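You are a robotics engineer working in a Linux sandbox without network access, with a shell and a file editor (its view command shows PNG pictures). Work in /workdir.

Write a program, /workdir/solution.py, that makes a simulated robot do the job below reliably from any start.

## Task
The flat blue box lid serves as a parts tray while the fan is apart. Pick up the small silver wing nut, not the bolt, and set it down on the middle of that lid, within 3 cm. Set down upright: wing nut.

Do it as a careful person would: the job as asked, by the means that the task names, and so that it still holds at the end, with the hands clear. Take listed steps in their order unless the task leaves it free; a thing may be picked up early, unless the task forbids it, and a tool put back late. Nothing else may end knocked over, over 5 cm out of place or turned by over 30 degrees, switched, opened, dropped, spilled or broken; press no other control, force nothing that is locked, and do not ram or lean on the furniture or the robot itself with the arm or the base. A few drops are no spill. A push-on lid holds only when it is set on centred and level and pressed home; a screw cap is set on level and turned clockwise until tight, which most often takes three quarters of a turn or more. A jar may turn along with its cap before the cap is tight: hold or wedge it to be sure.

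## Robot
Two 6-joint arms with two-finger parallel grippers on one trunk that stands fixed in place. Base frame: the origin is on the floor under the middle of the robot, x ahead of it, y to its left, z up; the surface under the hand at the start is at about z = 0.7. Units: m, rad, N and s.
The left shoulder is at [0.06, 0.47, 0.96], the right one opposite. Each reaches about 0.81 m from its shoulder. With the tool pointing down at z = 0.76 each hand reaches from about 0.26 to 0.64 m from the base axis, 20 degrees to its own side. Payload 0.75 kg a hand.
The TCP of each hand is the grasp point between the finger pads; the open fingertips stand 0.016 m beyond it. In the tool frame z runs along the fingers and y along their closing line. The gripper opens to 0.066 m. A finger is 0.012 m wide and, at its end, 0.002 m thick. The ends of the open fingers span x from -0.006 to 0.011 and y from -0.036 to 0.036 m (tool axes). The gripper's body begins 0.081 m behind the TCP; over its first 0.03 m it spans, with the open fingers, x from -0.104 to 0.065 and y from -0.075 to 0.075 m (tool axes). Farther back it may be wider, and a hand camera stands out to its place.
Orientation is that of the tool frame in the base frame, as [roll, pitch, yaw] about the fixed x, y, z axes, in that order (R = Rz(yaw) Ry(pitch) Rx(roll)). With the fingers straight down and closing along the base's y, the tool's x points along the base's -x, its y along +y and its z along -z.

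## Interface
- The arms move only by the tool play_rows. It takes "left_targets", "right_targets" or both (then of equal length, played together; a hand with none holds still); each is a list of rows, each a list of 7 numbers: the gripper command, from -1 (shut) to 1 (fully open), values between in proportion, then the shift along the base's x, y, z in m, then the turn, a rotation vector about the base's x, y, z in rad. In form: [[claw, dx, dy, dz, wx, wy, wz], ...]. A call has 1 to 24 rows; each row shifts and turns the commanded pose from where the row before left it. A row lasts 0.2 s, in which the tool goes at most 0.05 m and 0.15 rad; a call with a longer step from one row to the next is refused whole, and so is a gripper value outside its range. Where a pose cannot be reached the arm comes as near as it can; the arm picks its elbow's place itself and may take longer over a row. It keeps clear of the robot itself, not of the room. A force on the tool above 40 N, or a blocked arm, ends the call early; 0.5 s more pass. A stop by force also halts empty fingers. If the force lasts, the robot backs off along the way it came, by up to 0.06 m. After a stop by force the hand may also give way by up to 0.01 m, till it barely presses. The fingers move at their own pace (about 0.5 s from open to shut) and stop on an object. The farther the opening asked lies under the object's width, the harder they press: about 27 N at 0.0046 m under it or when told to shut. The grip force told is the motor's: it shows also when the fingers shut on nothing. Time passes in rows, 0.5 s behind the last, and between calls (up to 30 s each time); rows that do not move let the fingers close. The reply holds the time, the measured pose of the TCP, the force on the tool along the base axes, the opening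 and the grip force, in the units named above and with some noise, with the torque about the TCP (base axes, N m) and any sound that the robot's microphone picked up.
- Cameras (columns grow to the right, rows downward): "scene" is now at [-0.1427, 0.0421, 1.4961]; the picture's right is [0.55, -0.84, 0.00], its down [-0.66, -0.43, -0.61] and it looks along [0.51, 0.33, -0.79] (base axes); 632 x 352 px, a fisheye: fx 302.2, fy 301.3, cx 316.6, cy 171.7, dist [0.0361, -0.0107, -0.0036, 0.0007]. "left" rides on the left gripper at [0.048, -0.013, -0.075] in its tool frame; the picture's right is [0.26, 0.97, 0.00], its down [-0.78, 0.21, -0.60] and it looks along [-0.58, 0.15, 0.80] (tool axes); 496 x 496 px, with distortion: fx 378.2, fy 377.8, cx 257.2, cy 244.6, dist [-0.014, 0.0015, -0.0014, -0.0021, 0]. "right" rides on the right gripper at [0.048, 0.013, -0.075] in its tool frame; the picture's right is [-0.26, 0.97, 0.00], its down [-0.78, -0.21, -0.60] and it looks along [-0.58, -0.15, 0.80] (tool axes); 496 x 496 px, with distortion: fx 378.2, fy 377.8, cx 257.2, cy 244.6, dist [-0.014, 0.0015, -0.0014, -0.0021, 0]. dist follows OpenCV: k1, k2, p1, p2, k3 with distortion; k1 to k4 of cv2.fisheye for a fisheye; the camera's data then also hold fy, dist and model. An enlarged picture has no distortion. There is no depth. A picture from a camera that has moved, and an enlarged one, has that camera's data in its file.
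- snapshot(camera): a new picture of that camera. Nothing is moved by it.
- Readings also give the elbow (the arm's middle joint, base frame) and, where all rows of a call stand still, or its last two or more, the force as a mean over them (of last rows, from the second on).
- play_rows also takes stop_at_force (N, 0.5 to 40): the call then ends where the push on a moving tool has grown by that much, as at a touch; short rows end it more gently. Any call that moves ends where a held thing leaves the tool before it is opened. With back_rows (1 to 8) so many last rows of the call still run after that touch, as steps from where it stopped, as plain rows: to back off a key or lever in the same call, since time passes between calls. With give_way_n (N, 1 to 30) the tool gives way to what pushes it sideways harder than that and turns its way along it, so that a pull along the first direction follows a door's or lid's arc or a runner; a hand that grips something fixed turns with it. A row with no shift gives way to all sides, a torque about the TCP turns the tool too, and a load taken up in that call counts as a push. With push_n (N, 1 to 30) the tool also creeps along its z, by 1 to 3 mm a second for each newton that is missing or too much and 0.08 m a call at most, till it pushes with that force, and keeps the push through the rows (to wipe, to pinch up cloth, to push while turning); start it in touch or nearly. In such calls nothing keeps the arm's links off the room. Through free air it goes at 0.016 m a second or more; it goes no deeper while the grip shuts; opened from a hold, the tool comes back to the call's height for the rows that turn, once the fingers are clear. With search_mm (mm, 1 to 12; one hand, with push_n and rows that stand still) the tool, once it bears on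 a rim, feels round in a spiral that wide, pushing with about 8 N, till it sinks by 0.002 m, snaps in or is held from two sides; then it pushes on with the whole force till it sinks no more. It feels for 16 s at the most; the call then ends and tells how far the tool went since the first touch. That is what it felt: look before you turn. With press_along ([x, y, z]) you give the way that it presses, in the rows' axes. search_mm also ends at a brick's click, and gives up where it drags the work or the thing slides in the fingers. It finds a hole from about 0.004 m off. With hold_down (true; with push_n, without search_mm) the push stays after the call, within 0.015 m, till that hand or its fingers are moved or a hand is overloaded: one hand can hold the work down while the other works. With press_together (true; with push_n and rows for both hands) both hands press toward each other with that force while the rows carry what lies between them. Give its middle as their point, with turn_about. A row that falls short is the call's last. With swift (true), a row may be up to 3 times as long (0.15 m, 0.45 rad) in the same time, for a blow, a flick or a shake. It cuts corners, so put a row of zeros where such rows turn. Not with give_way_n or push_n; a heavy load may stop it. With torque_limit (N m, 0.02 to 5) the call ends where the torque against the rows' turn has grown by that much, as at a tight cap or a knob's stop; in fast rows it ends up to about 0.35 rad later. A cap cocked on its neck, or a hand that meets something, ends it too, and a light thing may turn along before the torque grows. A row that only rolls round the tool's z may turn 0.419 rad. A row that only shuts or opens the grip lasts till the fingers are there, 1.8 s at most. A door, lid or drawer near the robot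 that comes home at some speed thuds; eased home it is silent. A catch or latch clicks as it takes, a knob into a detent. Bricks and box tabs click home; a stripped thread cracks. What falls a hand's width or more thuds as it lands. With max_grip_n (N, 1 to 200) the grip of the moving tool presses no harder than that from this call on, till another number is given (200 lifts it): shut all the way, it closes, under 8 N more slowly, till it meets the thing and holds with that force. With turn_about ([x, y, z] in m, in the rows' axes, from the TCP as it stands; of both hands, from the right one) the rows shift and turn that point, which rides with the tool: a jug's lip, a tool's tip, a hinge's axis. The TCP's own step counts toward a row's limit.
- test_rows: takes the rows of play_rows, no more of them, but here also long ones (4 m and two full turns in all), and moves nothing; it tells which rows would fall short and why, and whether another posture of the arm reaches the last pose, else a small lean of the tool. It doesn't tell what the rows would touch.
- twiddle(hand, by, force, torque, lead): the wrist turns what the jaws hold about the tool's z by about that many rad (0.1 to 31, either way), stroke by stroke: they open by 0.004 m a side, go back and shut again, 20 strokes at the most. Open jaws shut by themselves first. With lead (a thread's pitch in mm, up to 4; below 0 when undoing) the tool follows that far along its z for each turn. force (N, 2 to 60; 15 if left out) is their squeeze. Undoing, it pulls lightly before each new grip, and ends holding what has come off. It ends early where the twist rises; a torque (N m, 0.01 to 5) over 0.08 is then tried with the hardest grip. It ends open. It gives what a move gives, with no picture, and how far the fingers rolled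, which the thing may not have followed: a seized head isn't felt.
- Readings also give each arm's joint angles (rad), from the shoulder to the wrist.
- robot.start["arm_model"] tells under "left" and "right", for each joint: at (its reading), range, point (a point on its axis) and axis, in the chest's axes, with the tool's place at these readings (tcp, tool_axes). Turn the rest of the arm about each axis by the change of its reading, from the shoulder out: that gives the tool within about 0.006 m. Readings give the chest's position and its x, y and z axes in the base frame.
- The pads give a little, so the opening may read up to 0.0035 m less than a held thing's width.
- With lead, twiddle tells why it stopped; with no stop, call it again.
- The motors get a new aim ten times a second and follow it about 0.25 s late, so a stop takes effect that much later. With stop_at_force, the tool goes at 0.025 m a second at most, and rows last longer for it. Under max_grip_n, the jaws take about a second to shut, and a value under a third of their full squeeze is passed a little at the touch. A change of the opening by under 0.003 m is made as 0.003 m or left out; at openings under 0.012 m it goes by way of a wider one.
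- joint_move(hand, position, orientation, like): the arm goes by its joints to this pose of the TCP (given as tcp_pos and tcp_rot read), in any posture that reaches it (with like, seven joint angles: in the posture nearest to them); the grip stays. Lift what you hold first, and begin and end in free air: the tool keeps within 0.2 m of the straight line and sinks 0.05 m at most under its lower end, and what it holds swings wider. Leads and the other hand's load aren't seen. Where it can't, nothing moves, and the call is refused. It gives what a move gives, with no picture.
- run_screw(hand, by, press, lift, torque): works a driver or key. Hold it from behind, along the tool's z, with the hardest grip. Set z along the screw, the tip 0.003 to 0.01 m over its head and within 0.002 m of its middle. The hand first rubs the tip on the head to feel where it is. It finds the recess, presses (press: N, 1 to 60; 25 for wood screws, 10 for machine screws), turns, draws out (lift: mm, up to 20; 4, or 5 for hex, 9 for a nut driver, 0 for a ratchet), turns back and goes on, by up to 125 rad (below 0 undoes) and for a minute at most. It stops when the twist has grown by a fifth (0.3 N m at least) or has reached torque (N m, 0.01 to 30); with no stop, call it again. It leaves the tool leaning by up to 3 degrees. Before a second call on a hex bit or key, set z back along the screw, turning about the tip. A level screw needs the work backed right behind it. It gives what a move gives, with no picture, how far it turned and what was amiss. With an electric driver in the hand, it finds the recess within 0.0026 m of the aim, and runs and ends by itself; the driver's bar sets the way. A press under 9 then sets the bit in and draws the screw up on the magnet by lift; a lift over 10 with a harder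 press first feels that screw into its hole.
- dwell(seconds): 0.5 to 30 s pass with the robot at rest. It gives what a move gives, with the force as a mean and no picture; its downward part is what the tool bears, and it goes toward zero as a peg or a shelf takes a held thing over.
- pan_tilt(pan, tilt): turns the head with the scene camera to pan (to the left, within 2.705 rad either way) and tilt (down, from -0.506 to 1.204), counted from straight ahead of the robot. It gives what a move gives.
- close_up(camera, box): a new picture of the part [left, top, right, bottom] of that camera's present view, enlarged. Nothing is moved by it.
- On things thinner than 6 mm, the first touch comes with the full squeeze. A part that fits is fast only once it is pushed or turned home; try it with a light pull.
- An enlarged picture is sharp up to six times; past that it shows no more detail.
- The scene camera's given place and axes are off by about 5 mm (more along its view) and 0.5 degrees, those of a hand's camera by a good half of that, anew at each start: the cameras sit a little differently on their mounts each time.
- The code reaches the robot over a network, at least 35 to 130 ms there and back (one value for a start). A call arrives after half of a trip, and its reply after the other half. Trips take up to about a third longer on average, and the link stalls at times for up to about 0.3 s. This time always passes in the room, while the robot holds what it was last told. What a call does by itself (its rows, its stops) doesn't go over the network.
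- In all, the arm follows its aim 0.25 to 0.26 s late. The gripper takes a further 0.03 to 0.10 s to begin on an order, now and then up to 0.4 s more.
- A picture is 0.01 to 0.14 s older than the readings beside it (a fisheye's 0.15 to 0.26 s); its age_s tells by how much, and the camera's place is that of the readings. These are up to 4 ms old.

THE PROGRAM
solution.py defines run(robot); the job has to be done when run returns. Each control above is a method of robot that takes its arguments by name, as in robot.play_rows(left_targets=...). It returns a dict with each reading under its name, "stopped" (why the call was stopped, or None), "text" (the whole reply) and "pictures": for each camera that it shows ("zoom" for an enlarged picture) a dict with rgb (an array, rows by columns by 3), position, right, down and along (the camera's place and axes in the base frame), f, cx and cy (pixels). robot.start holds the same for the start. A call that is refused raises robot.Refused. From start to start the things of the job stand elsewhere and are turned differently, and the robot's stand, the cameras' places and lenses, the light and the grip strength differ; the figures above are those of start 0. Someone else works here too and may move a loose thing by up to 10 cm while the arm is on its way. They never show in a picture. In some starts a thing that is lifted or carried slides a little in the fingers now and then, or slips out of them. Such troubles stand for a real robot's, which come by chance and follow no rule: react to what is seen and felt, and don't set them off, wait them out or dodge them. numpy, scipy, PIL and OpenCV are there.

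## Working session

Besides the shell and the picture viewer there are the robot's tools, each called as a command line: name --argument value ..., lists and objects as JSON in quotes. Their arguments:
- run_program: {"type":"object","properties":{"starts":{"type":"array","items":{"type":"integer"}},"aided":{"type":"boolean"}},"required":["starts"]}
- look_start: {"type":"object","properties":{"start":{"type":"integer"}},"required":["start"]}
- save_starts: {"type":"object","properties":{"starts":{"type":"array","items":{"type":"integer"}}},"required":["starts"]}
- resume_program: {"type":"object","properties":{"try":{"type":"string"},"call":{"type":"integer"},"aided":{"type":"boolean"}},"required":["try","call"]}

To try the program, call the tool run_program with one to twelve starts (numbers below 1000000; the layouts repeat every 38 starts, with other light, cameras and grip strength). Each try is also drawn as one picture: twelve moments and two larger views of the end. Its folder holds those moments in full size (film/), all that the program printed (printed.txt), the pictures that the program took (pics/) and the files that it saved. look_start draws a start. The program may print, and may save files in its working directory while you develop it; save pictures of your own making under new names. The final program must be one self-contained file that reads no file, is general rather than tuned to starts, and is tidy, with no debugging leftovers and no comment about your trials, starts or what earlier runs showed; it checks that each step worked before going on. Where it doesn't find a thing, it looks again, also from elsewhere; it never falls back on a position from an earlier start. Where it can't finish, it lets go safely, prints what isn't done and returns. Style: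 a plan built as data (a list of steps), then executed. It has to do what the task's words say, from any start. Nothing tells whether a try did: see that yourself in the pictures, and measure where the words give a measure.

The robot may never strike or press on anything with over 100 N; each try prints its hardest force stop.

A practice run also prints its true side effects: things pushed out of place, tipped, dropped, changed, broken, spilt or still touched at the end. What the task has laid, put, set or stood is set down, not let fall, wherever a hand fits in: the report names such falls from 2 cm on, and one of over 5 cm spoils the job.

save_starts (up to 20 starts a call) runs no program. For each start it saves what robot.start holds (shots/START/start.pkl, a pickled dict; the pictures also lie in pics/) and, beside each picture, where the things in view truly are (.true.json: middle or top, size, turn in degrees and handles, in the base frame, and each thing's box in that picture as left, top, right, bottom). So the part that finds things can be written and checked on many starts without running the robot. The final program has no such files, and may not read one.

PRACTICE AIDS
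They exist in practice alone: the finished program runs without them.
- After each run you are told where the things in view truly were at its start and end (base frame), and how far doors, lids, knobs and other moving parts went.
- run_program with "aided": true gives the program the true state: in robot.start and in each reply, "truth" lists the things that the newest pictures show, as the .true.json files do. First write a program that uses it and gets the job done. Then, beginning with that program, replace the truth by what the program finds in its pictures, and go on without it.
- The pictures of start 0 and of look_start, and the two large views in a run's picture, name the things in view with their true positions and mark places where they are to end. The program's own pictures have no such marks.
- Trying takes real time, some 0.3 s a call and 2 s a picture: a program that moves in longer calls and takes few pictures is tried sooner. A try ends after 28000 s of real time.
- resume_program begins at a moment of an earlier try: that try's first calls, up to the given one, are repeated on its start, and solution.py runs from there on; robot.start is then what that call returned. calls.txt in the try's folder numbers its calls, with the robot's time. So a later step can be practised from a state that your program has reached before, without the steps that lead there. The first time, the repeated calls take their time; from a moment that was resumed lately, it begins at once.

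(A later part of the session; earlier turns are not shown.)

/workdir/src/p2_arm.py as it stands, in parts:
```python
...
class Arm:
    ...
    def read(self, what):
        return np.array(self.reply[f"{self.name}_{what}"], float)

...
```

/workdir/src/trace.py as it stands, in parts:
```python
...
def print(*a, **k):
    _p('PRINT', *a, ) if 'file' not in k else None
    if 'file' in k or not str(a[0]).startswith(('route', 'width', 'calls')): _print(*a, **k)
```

run_program --starts '[75,76,77,78,80,81,82,83]' --aided true

```text
start 75: the program ran to its end; ended at 105 s after 107 calls; force stops 0; side effects: none; picture: runs/020_start75/film.png
truly, at the start (base frame, m): wing nut middle [0.417, -0.139, 0.71], turned 4.0 degrees; box lid middle [0.465, 0.133, 0.712], turned 91.0 degrees; bolt middle [0.5, -0.17, 0.709], turned -90.0 degrees; paint brush middle [0.61, -0.28, 0.708], turned 5.0 degrees; sponge middle [0.73, -0.115, 0.716]
truly, at the end (base frame, m): wing nut middle [0.466, 0.123, 0.729], turned 73.0 degrees; box lid middle [0.463, 0.128, 0.712], turned 91.0 degrees; bolt middle [0.5, -0.17, 0.709], turned -90.0 degrees; paint brush middle [0.61, -0.28, 0.708], turned 5.0 degrees; fourth rim clip of the small front guard middle [0.697, -0.473, 0.779], turned to 70.0 degrees (shut 0.0, open 70.0)
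truly, parts that move: fourth rim clip of the small front guard turns from 0 (shut) to 70 (open) degrees: 70 at the start, 70 to 70 on the way, 70 at the end
DROPPED [0.466, 0.13, 0.731] 25 from [465.2 133.7 739.2]
Done: the wing nut stands 9 mm from the middle of the lid.

start 76: the program ran to its end; ended at 121 s after 115 calls; force stops 0; side effects: none; picture: runs/020_start76/film.png
truly, at the start (base frame, m): box lid middle [0.354, 0.034, 0.712], turned 9.0 degrees; bolt middle [0.45, -0.22, 0.709], turned -90.0 degrees; paint brush middle [0.56, -0.33, 0.708], turned 5.0 degrees; fourth rim clip of the small front guard middle [0.647, -0.523, 0.779], turned to 70.0 degrees (shut 0.0, open 70.0); washing up bowl middle [0.79, 0.09, 0.775], turned -90.0 degrees; sponge middle [0.68, -0.165, 0.716]
truly, at the end (base frame, m): wing nut middle [0.361, 0.04, 0.729], turned 61.0 degrees; box lid middle [0.354, 0.034, 0.712], turned 9.0 degrees; bolt middle [0.45, -0.22, 0.709], turned -90.0 degrees; paint brush middle [0.56, -0.33, 0.708], turned 5.0 degrees; fourth rim clip of the small front guard middle [0.647, -0.523, 0.779], turned to 70.0 degrees (shut 0.0, open 70.0)
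truly, parts that move: fourth rim clip of the small front guard turns from 0 (shut) to 70 (open) degrees: 70 at the start, 70 to 70 on the way, 70 at the end
Could not hover over the wing nut: the wing nut is not where it was.
DROPPED [0.366, -0.071, 0.729] 0 from [366.3 -74.5 740.2]
Could not carry the wing nut over the lid: the wing nut slipped out of the fingers.
Done: the wing nut stands 5 mm from the middle of the lid.

start 77: the program ran to its end; ended at 93 s after 83 calls; force stops 0; side effects: wing nut tipped; picture: runs/020_start77/film.png
truly, at the start (base frame, m): wing nut middle [0.31, -0.155, 0.71], turned 37.0 degrees; box lid middle [0.304, 0.178, 0.712], turned -98.0 degrees; bolt middle [0.4, -0.17, 0.709], turned -90.0 degrees; paint brush middle [0.51, -0.28, 0.708], turned 5.0 degrees; sponge middle [0.63, -0.115, 0.716]; fourth rim clip of the small front guard middle [0.597, -0.473, 0.779], turned to 70.0 degrees (shut 0.0, open 70.0); washing up bowl middle [0.74, 0.14, 0.775], turned -90.0 degrees; third rim clip of the small front guard middle [0.815, -0.393, 0.779], turned to 70.0 degrees (shut 0.0, open 70.0)
truly, at the end (base frame, m): wing nut middle [0.321, 0.026, 0.725], turned -32.0 degrees; box lid middle [0.304, 0.178, 0.712], turned -98.0 degrees; fourth rim clip of the small front guard middle [0.597, -0.473, 0.779], turned to 70.0 degrees (shut 0.0, open 70.0); paint brush middle [0.51, -0.28, 0.708], turned 5.0 degrees; bolt middle [0.4, -0.17, 0.709], turned -90.0 degrees
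truly, parts that move: fourth rim clip of the small front guard turns from 0 (shut) to 70 (open) degrees: 70 at the start, 70 to 70 on the way, 70 at the end; third rim clip of the small front guard turns from 0 (shut) to 70 (open) degrees: 70 at the start, 70 to 70 on the way, 70 at the end
DROPPED [0.311, -0.153, 0.71] 0 from [ 307.8 -146.1  739.6]
Could not carry the wing nut over the lid: the wing nut slipped out of the fingers.
DROPPED [0.321, 0.026, 0.725] 114 from [305.5   5.1 739.1]
Could not carry the wing nut over the lid: the wing nut slipped out of the fingers.
TIPPED

start 78: the program ran to its end; ended at 80 s after 78 calls; force stops 0; side effects: wing nut tipped; picture: runs/020_start78/film.png
truly, at the start (base frame, m): wing nut middle [0.287, -0.137, 0.71], turned 43.0 degrees; box lid middle [0.314, 0.172, 0.712], turned 119.0 degrees; bolt middle [0.4, -0.17, 0.709], turned -90.0 degrees; paint brush middle [0.51, -0.28, 0.708], turned 5.0 degrees; sponge middle [0.63, -0.115, 0.716]; fourth rim clip of the small front guard middle [0.597, -0.473, 0.779], turned to 70.0 degrees (shut 0.0, open 70.0); washing up bowl middle [0.74, 0.14, 0.775], turned -90.0 degrees; third rim clip of the small front guard middle [0.815, -0.393, 0.779], turned to 70.0 degrees (shut 0.0, open 70.0)
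truly, at the end (base frame, m): wing nut middle [0.308, 0.052, 0.725], turned -3.0 degrees; box lid middle [0.314, 0.172, 0.712], turned 119.0 degrees; fourth rim clip of the small front guard middle [0.597, -0.473, 0.779], turned to 70.0 degrees (shut 0.0, open 70.0); paint brush middle [0.51, -0.28, 0.708], turned 5.0 degrees; bolt middle [0.4, -0.17, 0.709], turned -90.0 degrees
truly, parts that move: fourth rim clip of the small front guard turns from 0 (shut) to 70 (open) degrees: 70 at the start, 70 to 70 on the way, 70 at the end; third rim clip of the small front guard turns from 0 (shut) to 70 (open) degrees: 70 at the start, 70 to 70 on the way, 70 at the end; fifth rim clip of the small front guard turns from 0 (shut) to 70 (open) degrees: 70 at the start, 70 to 70 on the way, 70 at the end
Could not come nearer: the wing nut is not where it was.
DROPPED [0.308, 0.052, 0.725] 114 from [307.8  29.8 749. ]
Could not carry the wing nut over the lid: the wing nut slipped out of the fingers.
TIPPED

start 80: the program ran to its end; ended at 65 s after 58 calls; force stops 0; side effects: wing nut tipped; wing nut was let fall 4 cm into its place; picture: runs/020_start80/film.png
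truly, at the start (base frame, m): wing nut middle [0.306, -0.066, 0.71], turned -119.0 degrees; box lid middle [0.305, 0.276, 0.712], turned -176.0 degrees; bolt middle [0.4, -0.12, 0.709], turned -90.0 degrees; washing up bowl middle [0.74, 0.19, 0.775], turned -90.0 degrees; paint brush middle [0.51, -0.23, 0.708], turned 5.0 degrees; sponge middle [0.63, -0.065, 0.716]
truly, at the end (base frame, m): wing nut middle [0.28, 0.024, 0.705], turned -115.0 degrees; box lid middle [0.305, 0.276, 0.712], turned -176.0 degrees; fourth rim clip of the small front guard middle [0.597, -0.423, 0.779], turned to 70.0 degrees (shut 0.0, open 70.0); paint brush middle [0.51, -0.23, 0.708], turned 5.0 degrees; bolt middle [0.4, -0.12, 0.709], turned -90.0 degrees; black sling bag middle [0.481, -0.696, 0.722]
truly, parts that move: fourth rim clip of the small front guard turns from 0 (shut) to 70 (open) degrees: 70 at the start, 70 to 70 on the way, 70 at the end
Could not hover over the wing nut: the wing nut is not where it was.
DROPPED [0.28, 0.024, 0.705] 114 from [301.2  17.2 741.2]
Could not carry the wing nut over the lid: the wing nut slipped out of the fingers.
TIPPED

start 81: the program ran to its end; ended at 199 s after 177 calls; force stops 0; side effects: none; picture: runs/020_start81/film.png
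truly, at the start (base frame, m): box lid middle [0.39, 0.157, 0.712], turned 169.0 degrees; bolt middle [0.5, -0.22, 0.709], turned -90.0 degrees; paint brush middle [0.61, -0.33, 0.708], turned 5.0 degrees; sponge middle [0.73, -0.165, 0.716]
truly, at the end (base frame, m): wing nut middle [0.396, 0.156, 0.729], turned 109.0 degrees; box lid middle [0.396, 0.159, 0.712], turned 169.0 degrees; bolt middle [0.5, -0.22, 0.709], turned -90.0 degrees; paint brush middle [0.61, -0.33, 0.708], turned 5.0 degrees
truly, parts that move: fourth rim clip of the small front guard turns from 0 (shut) to 70 (open) degrees: 70 at the start, 70 to 70 on the way, 70 at the end
DROPPED [0.299, -0.157, 0.71] 0 from [ 302.  -154.8  745.9]
Could not carry the wing nut over the lid: the wing nut slipped out of the fingers.
DROPPED [0.303, -0.156, 0.71] 0 from [ 301.5 -157.8  744. ]
Could not carry the wing nut over the lid: the wing nut slipped out of the fingers.
DROPPED [0.305, -0.006, 0.71] 0 from [304.8  -2.4 742.4]
Could not carry the wing nut over the lid: the wing nut slipped out of the fingers.
Done: the wing nut stands 4 mm from the middle of the lid.

start 82: the program ran to its end; ended at 212 s after 208 calls; force stops 1, the hardest at 43 N; side effects: none; picture: runs/020_start82/film.png
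truly, at the start (base frame, m): box lid middle [0.427, 0.057, 0.712], turned -164.0 degrees; bolt middle [0.5, -0.22, 0.709], turned -90.0 degrees; paint brush middle [0.61, -0.33, 0.708], turned 5.0 degrees; fourth rim clip of the small front guard middle [0.697, -0.523, 0.779], turned to 70.0 degrees (shut 0.0, open 70.0); sponge middle [0.73, -0.165, 0.716]
truly, at the end (base frame, m): wing nut middle [0.428, 0.054, 0.729], turned 74.0 degrees; box lid middle [0.424, 0.059, 0.712], turned -164.0 degrees; bolt middle [0.5, -0.22, 0.709], turned -90.0 degrees; paint brush middle [0.61, -0.33, 0.708], turned 5.0 degrees; fourth rim clip of the small front guard middle [0.697, -0.523, 0.779], turned to 70.0 degrees (shut 0.0, open 70.0)
truly, parts that move: fourth rim clip of the small front guard turns from 0 (shut) to 70 (open) degrees: 70 at the start, 70 to 70 on the way, 70 at the end
Could not hover over the wing nut: the wing nut is not where it was.
DROPPED [0.295, -0.269, 0.71] 0 from [ 301.5 -279.1  742.7]
Could not carry the wing nut over the lid: the wing nut slipped out of the fingers.
DROPPED [0.3, -0.268, 0.71] 0 from [ 300.4 -277.   745.1]
Could not carry the wing nut over the lid: the wing nut slipped out of the fingers.
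Could not put the fingers round the hub: the right arm was stopped: stopped in row 2 (right hand): the force on the tool passed its limit at 43 N (the readings are from after the stop); the commanded pose is now the measured one.
DROPPED [0.299, -0.063, 0.729] 0 from [301.5 -69.8 738.8]
Could not carry the wing nut over the lid: the wing nut slipped out of the fingers.
Done: the wing nut stands 6 mm from the middle of the lid.

start 83: the program ran to its end; ended at 102 s after 100 calls; force stops 0; side effects: none; picture: runs/020_start83/film.png
truly, at the start (base frame, m): box lid middle [0.353, 0.161, 0.712], turned 167.0 degrees; bolt middle [0.45, -0.12, 0.709], turned -90.0 degrees; paint brush middle [0.56, -0.23, 0.708], turned 5.0 degrees; washing up bowl middle [0.79, 0.19, 0.775], turned -90.0 degrees; sponge middle [0.68, -0.065, 0.716]
truly, at the end (base frame, m): wing nut middle [0.352, 0.162, 0.729], turned -107.0 degrees; box lid middle [0.354, 0.16, 0.712], turned 167.0 degrees; fourth rim clip of the small front guard middle [0.647, -0.423, 0.779], turned to 70.0 degrees (shut 0.0, open 70.0); paint brush middle [0.56, -0.23, 0.708], turned 5.0 degrees; bolt middle [0.45, -0.12, 0.709], turned -90.0 degrees; black sling bag middle [0.531, -0.696, 0.722]
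truly, parts that move: fourth rim clip of the small front guard turns from 0 (shut) to 70 (open) degrees: 70 at the start, 70 to 70 on the way, 70 at the end
DROPPED [0.353, 0.109, 0.729] 0 from [351.9 108.9 752.9]
Could not carry the wing nut over the lid: the wing nut slipped out of the fingers.
Done: the wing nut stands 2 mm from the middle of the lid.
```

```bash
cd /workdir/dev; grep -n -B22 -A6 "passed its limit" ../runs/020_start82/trace.txt | cut -c1-170 | head -40; grep route ../runs/020_start82/trace.txt | grep -v PRINT
```

```text
154-== see where the fingertips are #90
155-== hover over the wing nut #90
156-      #91 r n21 tip [ 293.3 -276.5   72.2] w 30.0 F [2.4 1.7 6.2] t 91.9  
157-   #92 nut 0.53 [ 293.4 -277.2   -3.2] yaw 43 tilt 2.9 px/mm 3.4 cpu 0.3 ([0.3, -0.268, 0.71], 41.0, 0)
158-== come nearer #92
159-      #93 r n4 tip [ 297.1 -280.3   37.9] w 30.0 F [2.4 3.6 6.9] t 93.6  
160-   #94 nut 0.54 [ 292.3 -276.6   -6. ] yaw 43 tilt 1.8 px/mm 5.9 cpu 0.2 ([0.3, -0.268, 0.71], 41.0, 0)
161-      #95 r n2 tip [ 296.8 -277.4   34.4] w 30.0 F [-6.3 -5.6  6.9] t 94.9  
162-   #96 nut 0.56 [ 292.1 -276.3   -5.9] yaw 43 tilt 2.4 px/mm 6.0 cpu 0.2 ([0.3, -0.268, 0.71], 41.0, 0)
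163-== come down to the wings #96
164-      #97 r n3 tip [ 297.5 -275.8   14.9] w 30.0 F [-6.1 -7.6  7.8] t 96.4  
165-   #98 nut 0.59 [ 292.3 -275.4   -7. ] yaw 43 tilt 2.2 px/mm 5.9 cpu 0.2 ([0.3, -0.268, 0.71], 41.0, 0)
166-== put the fingers round the hub #98
167-      #99 r n2 tip [ 297.4 -274.6   13.1] w 30.0 F [-7.5 -6.1  8. ] t 97.7  
168-      #100 r n2 tip [ 298.  -273.5   10.5] w 30.0 F [-6.5 -6.3  8.3] t 98.7  
169-      #101 r n2 tip [ 298.5 -274.4    9.2] w 30.0 F [-8.2 -5.   6. ] t 99.6  
170-      #102 r n2 tip [ 298.2 -275.     6.9] w 30.0 F [4.3 2.1 6.2] t 100.6  
171-      #103 r n2 tip [ 297.6 -274.3    4.5] w 30.0 F [-7.  -5.1  8.6] t 101.6  
172-      #104 r n2 tip [ 297.  -273.5    2.6] w 30.0 F [3.1 2.1 6.5] t 102.5  
173-      #105 r n2 tip [ 296.7 -274.7    1.5] w 30.0 F [4.1 3.4 6.4] t 103.5  
174-      #106 r n2 tip [ 295.9 -275.8   -0.4] w 30.0 F [-7.3 -7.9 14.5] t 104.5  
175-      #107 r n2 tip [ 296.2 -275.7   -0.5] w 30.4 F [-18.1 -13.6  30.8] t 105.5  
176:      #108 r n2 tip [ 295.9 -275.5   -0.5] w 30.4 F [-3.2 -1.3  4.6] t 106.6 stopped in row 2 (right hand): the force on the tool passed its limit at 43 N (the readin
177:!! Setback('the right arm was stopped: stopped in row 2 (right hand): the force on the tool passed its limit at 43 N (the readings are from after the stop); the comma
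178:PRINT Could not put the fingers round the hub: the right arm was stopped: stopped in row 2 (right hand): the force on the tool passed its limit at 43 N (the readings 
179-      #109 r n1 tip [ 295.9 -275.5   -0.5] w 30.4 F [-2.6 -2.6  1.6] t 107.4  
180-      #110 r n8 tip [ 299.1 -277.3   54.7] w 30.0 F [-8.5 -6.4  2.4] t 109.6  
181-== clear the view #110
182-      #111 test every row is in reach
183-      #112 r n22 tip [ 360.4 -377.5  263.2] w 30.0 F [ 0.2  1.4 -9.5] t 114.6  
184-== find the lid #112
== choose a hand and a route #9
   route right (0.283 -0.177 h36 l0) -> (0.300 -0.020 h45 l0) 
== choose a hand and a route #25
   route right (0.296 -0.275 h35 l-5) -> (0.300 -0.020 h45 l-5) 
== choose a hand and a route #55
   route right (0.293 -0.271 h40 l-20) -> (0.429 0.054 h-105 l-20) 
== choose a hand and a route #88
   route right (0.299 -0.269 h-128 l-5) -> (0.300 0.010 h210 l-5) 
== choose a hand and a route #115
   route right (0.299 -0.269 h52 l5) -> (0.300 -0.020 h60 l5) 
== choose a hand and a route #150
   route left (0.299 -0.066 h56 l-20) -> (0.429 0.052 h75 l-20) 
```

```bash
cd /workdir/dev; cat > b12.py <<'EOF'
import glob,re,numpy as np
np.set_printoptions(precision=1,suppress=True,linewidth=200)
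free=[];ends=[]
for d in sorted(sum([glob.glob('/workdir/runs/%s_*'%p) for p in ('015','017','018','019','020','021','022','023','024','025')],[])):
    t=open(d+'/trace.txt').read()
    for m in re.finditer(r'== (put the fingers|set it down)(.*?)(?=\n==)',t,re.S):
        seq=[]
        for l in m.group(2).split('\n'):
            if ' nut 0.' in l: break
            k=re.search(r'#(\d+) (\w) n(\d+) tip \[([^\]]*)\].*F \[([^\]]*)\]',l)
            if k: seq.append((int(k.group(1)),*map(float,k.group(4).split()),*map(float,k.group(5).split())))
        if len(seq)<6: continue
        s=np.array(seq); z=s[:,3]; F=s[:,6]; zf=z[-2]
        ff=[]
        for i in range(1,len(s)-1):
            p=z[i-1]-z[i]
            if p>1.2: ff.append(F[i])
            ex=F[i]-np.median(ff or [10])
            if z[i]>zf+2.0: free.append((ex,p,d[-11:],int(s[i,0])))
        ends.append((np.linalg.norm(s[:,4:7],axis=1).max(),d[-11:],int(s[-1,0]),(F[-5:-1]-np.median(ff or [10])),-np.diff(z)[-5:-1],z[-2]-z[-1]))
print(len(free),[ (round(a,1),round(b,1),c,e) for a,b,c,e in sorted(free)[-8:]])
for e in sorted(ends,key=lambda e:-e[0])[:14]: print('%.0f'%e[0],*e[1:5],'%.1f'%e[5])
print(len(ends),np.percentile([e[0] for e in ends],[50,90,99]))
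EOF
python3 b12.py
```

```text
876 [(np.float64(6.0), np.float64(1.8), '018_start61', 43), (np.float64(6.0), np.float64(2.4), '020_start80', 39), (np.float64(7.0), np.float64(-0.1), '020_start78', 47), (np.float64(7.2), np.float64(1.1), '019_start68', 65), (np.float64(7.3), np.float64(0.5), '018_start55', 75), (np.float64(9.0), np.float64(-3.0), '018_start59', 82), (np.float64(11.0), np.float64(0.6), '018_start55', 73), (np.float64(11.6), np.float64(1.2), '018_start61', 42)]
38 015_start27 135 [ 0.8  5.1  8.1 12.2] [ 1.7  0.5 -0.1 -0. ] 0.0
38 020_start82 110 [ 7.1 23.4 -2.8 -5.8] [ 1.9  0.1 -0.  -0. ] -55.2
36 018_start62 33 [-2.7  7.4 13.5 20.2] [ 1.1  0.9 -0.  -0. ] 0.0
31 018_start56 80 [ 1.6  6.9  7.1 14. ] [ 2.3  0.3 -0.  -0.1] 0.0
31 /015_start4 28 [2.3 2.6 4.9 6.2] [ 2.4  0.6  0.1 -0. ] 0.0
31 018_start54 102 [ 0.  11.4 11.5 10.8] [ 5.2 -0.6  0.4  0.8] -0.7
30 018_start56 146 [-1.3  2.1  1.9  6.1] [-0.  -0.   0.2  0.1] 0.0
30 019_start63 153 [3.  3.9 3.1 5.4] [ 1.1  0.1 -0.1  0.1] -0.1
30 015_start43 38 [ 0.4  1.4  9.3 13.7] [ 1.6  1.5  0.1 -0. ] -0.1
30 019_start73 45 [ 0.  12.4 13.8 12.3] [ 5.  -0.  -0.8  0.8] 1.8
29 015_start28 45 [-0.5 -1.2  2.4  5.9] [4.1 0.5 0.7 0.2] -0.5
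29 018_start54 32 [ 0.1  5.8  9.3 16.3] [2.5 1.2 0.3 0.1] -0.1
29 019_start65 35 [-1.3  2.3  4.3  6.9] [ 4.5  0.2 -0.3  0.3] -0.1
29 /015_start4 49 [-0.3  6.8 13.  18.3] [2.4 0.6 0.3 0.1] -0.2
143 [22.7 28.3 37.4]
```

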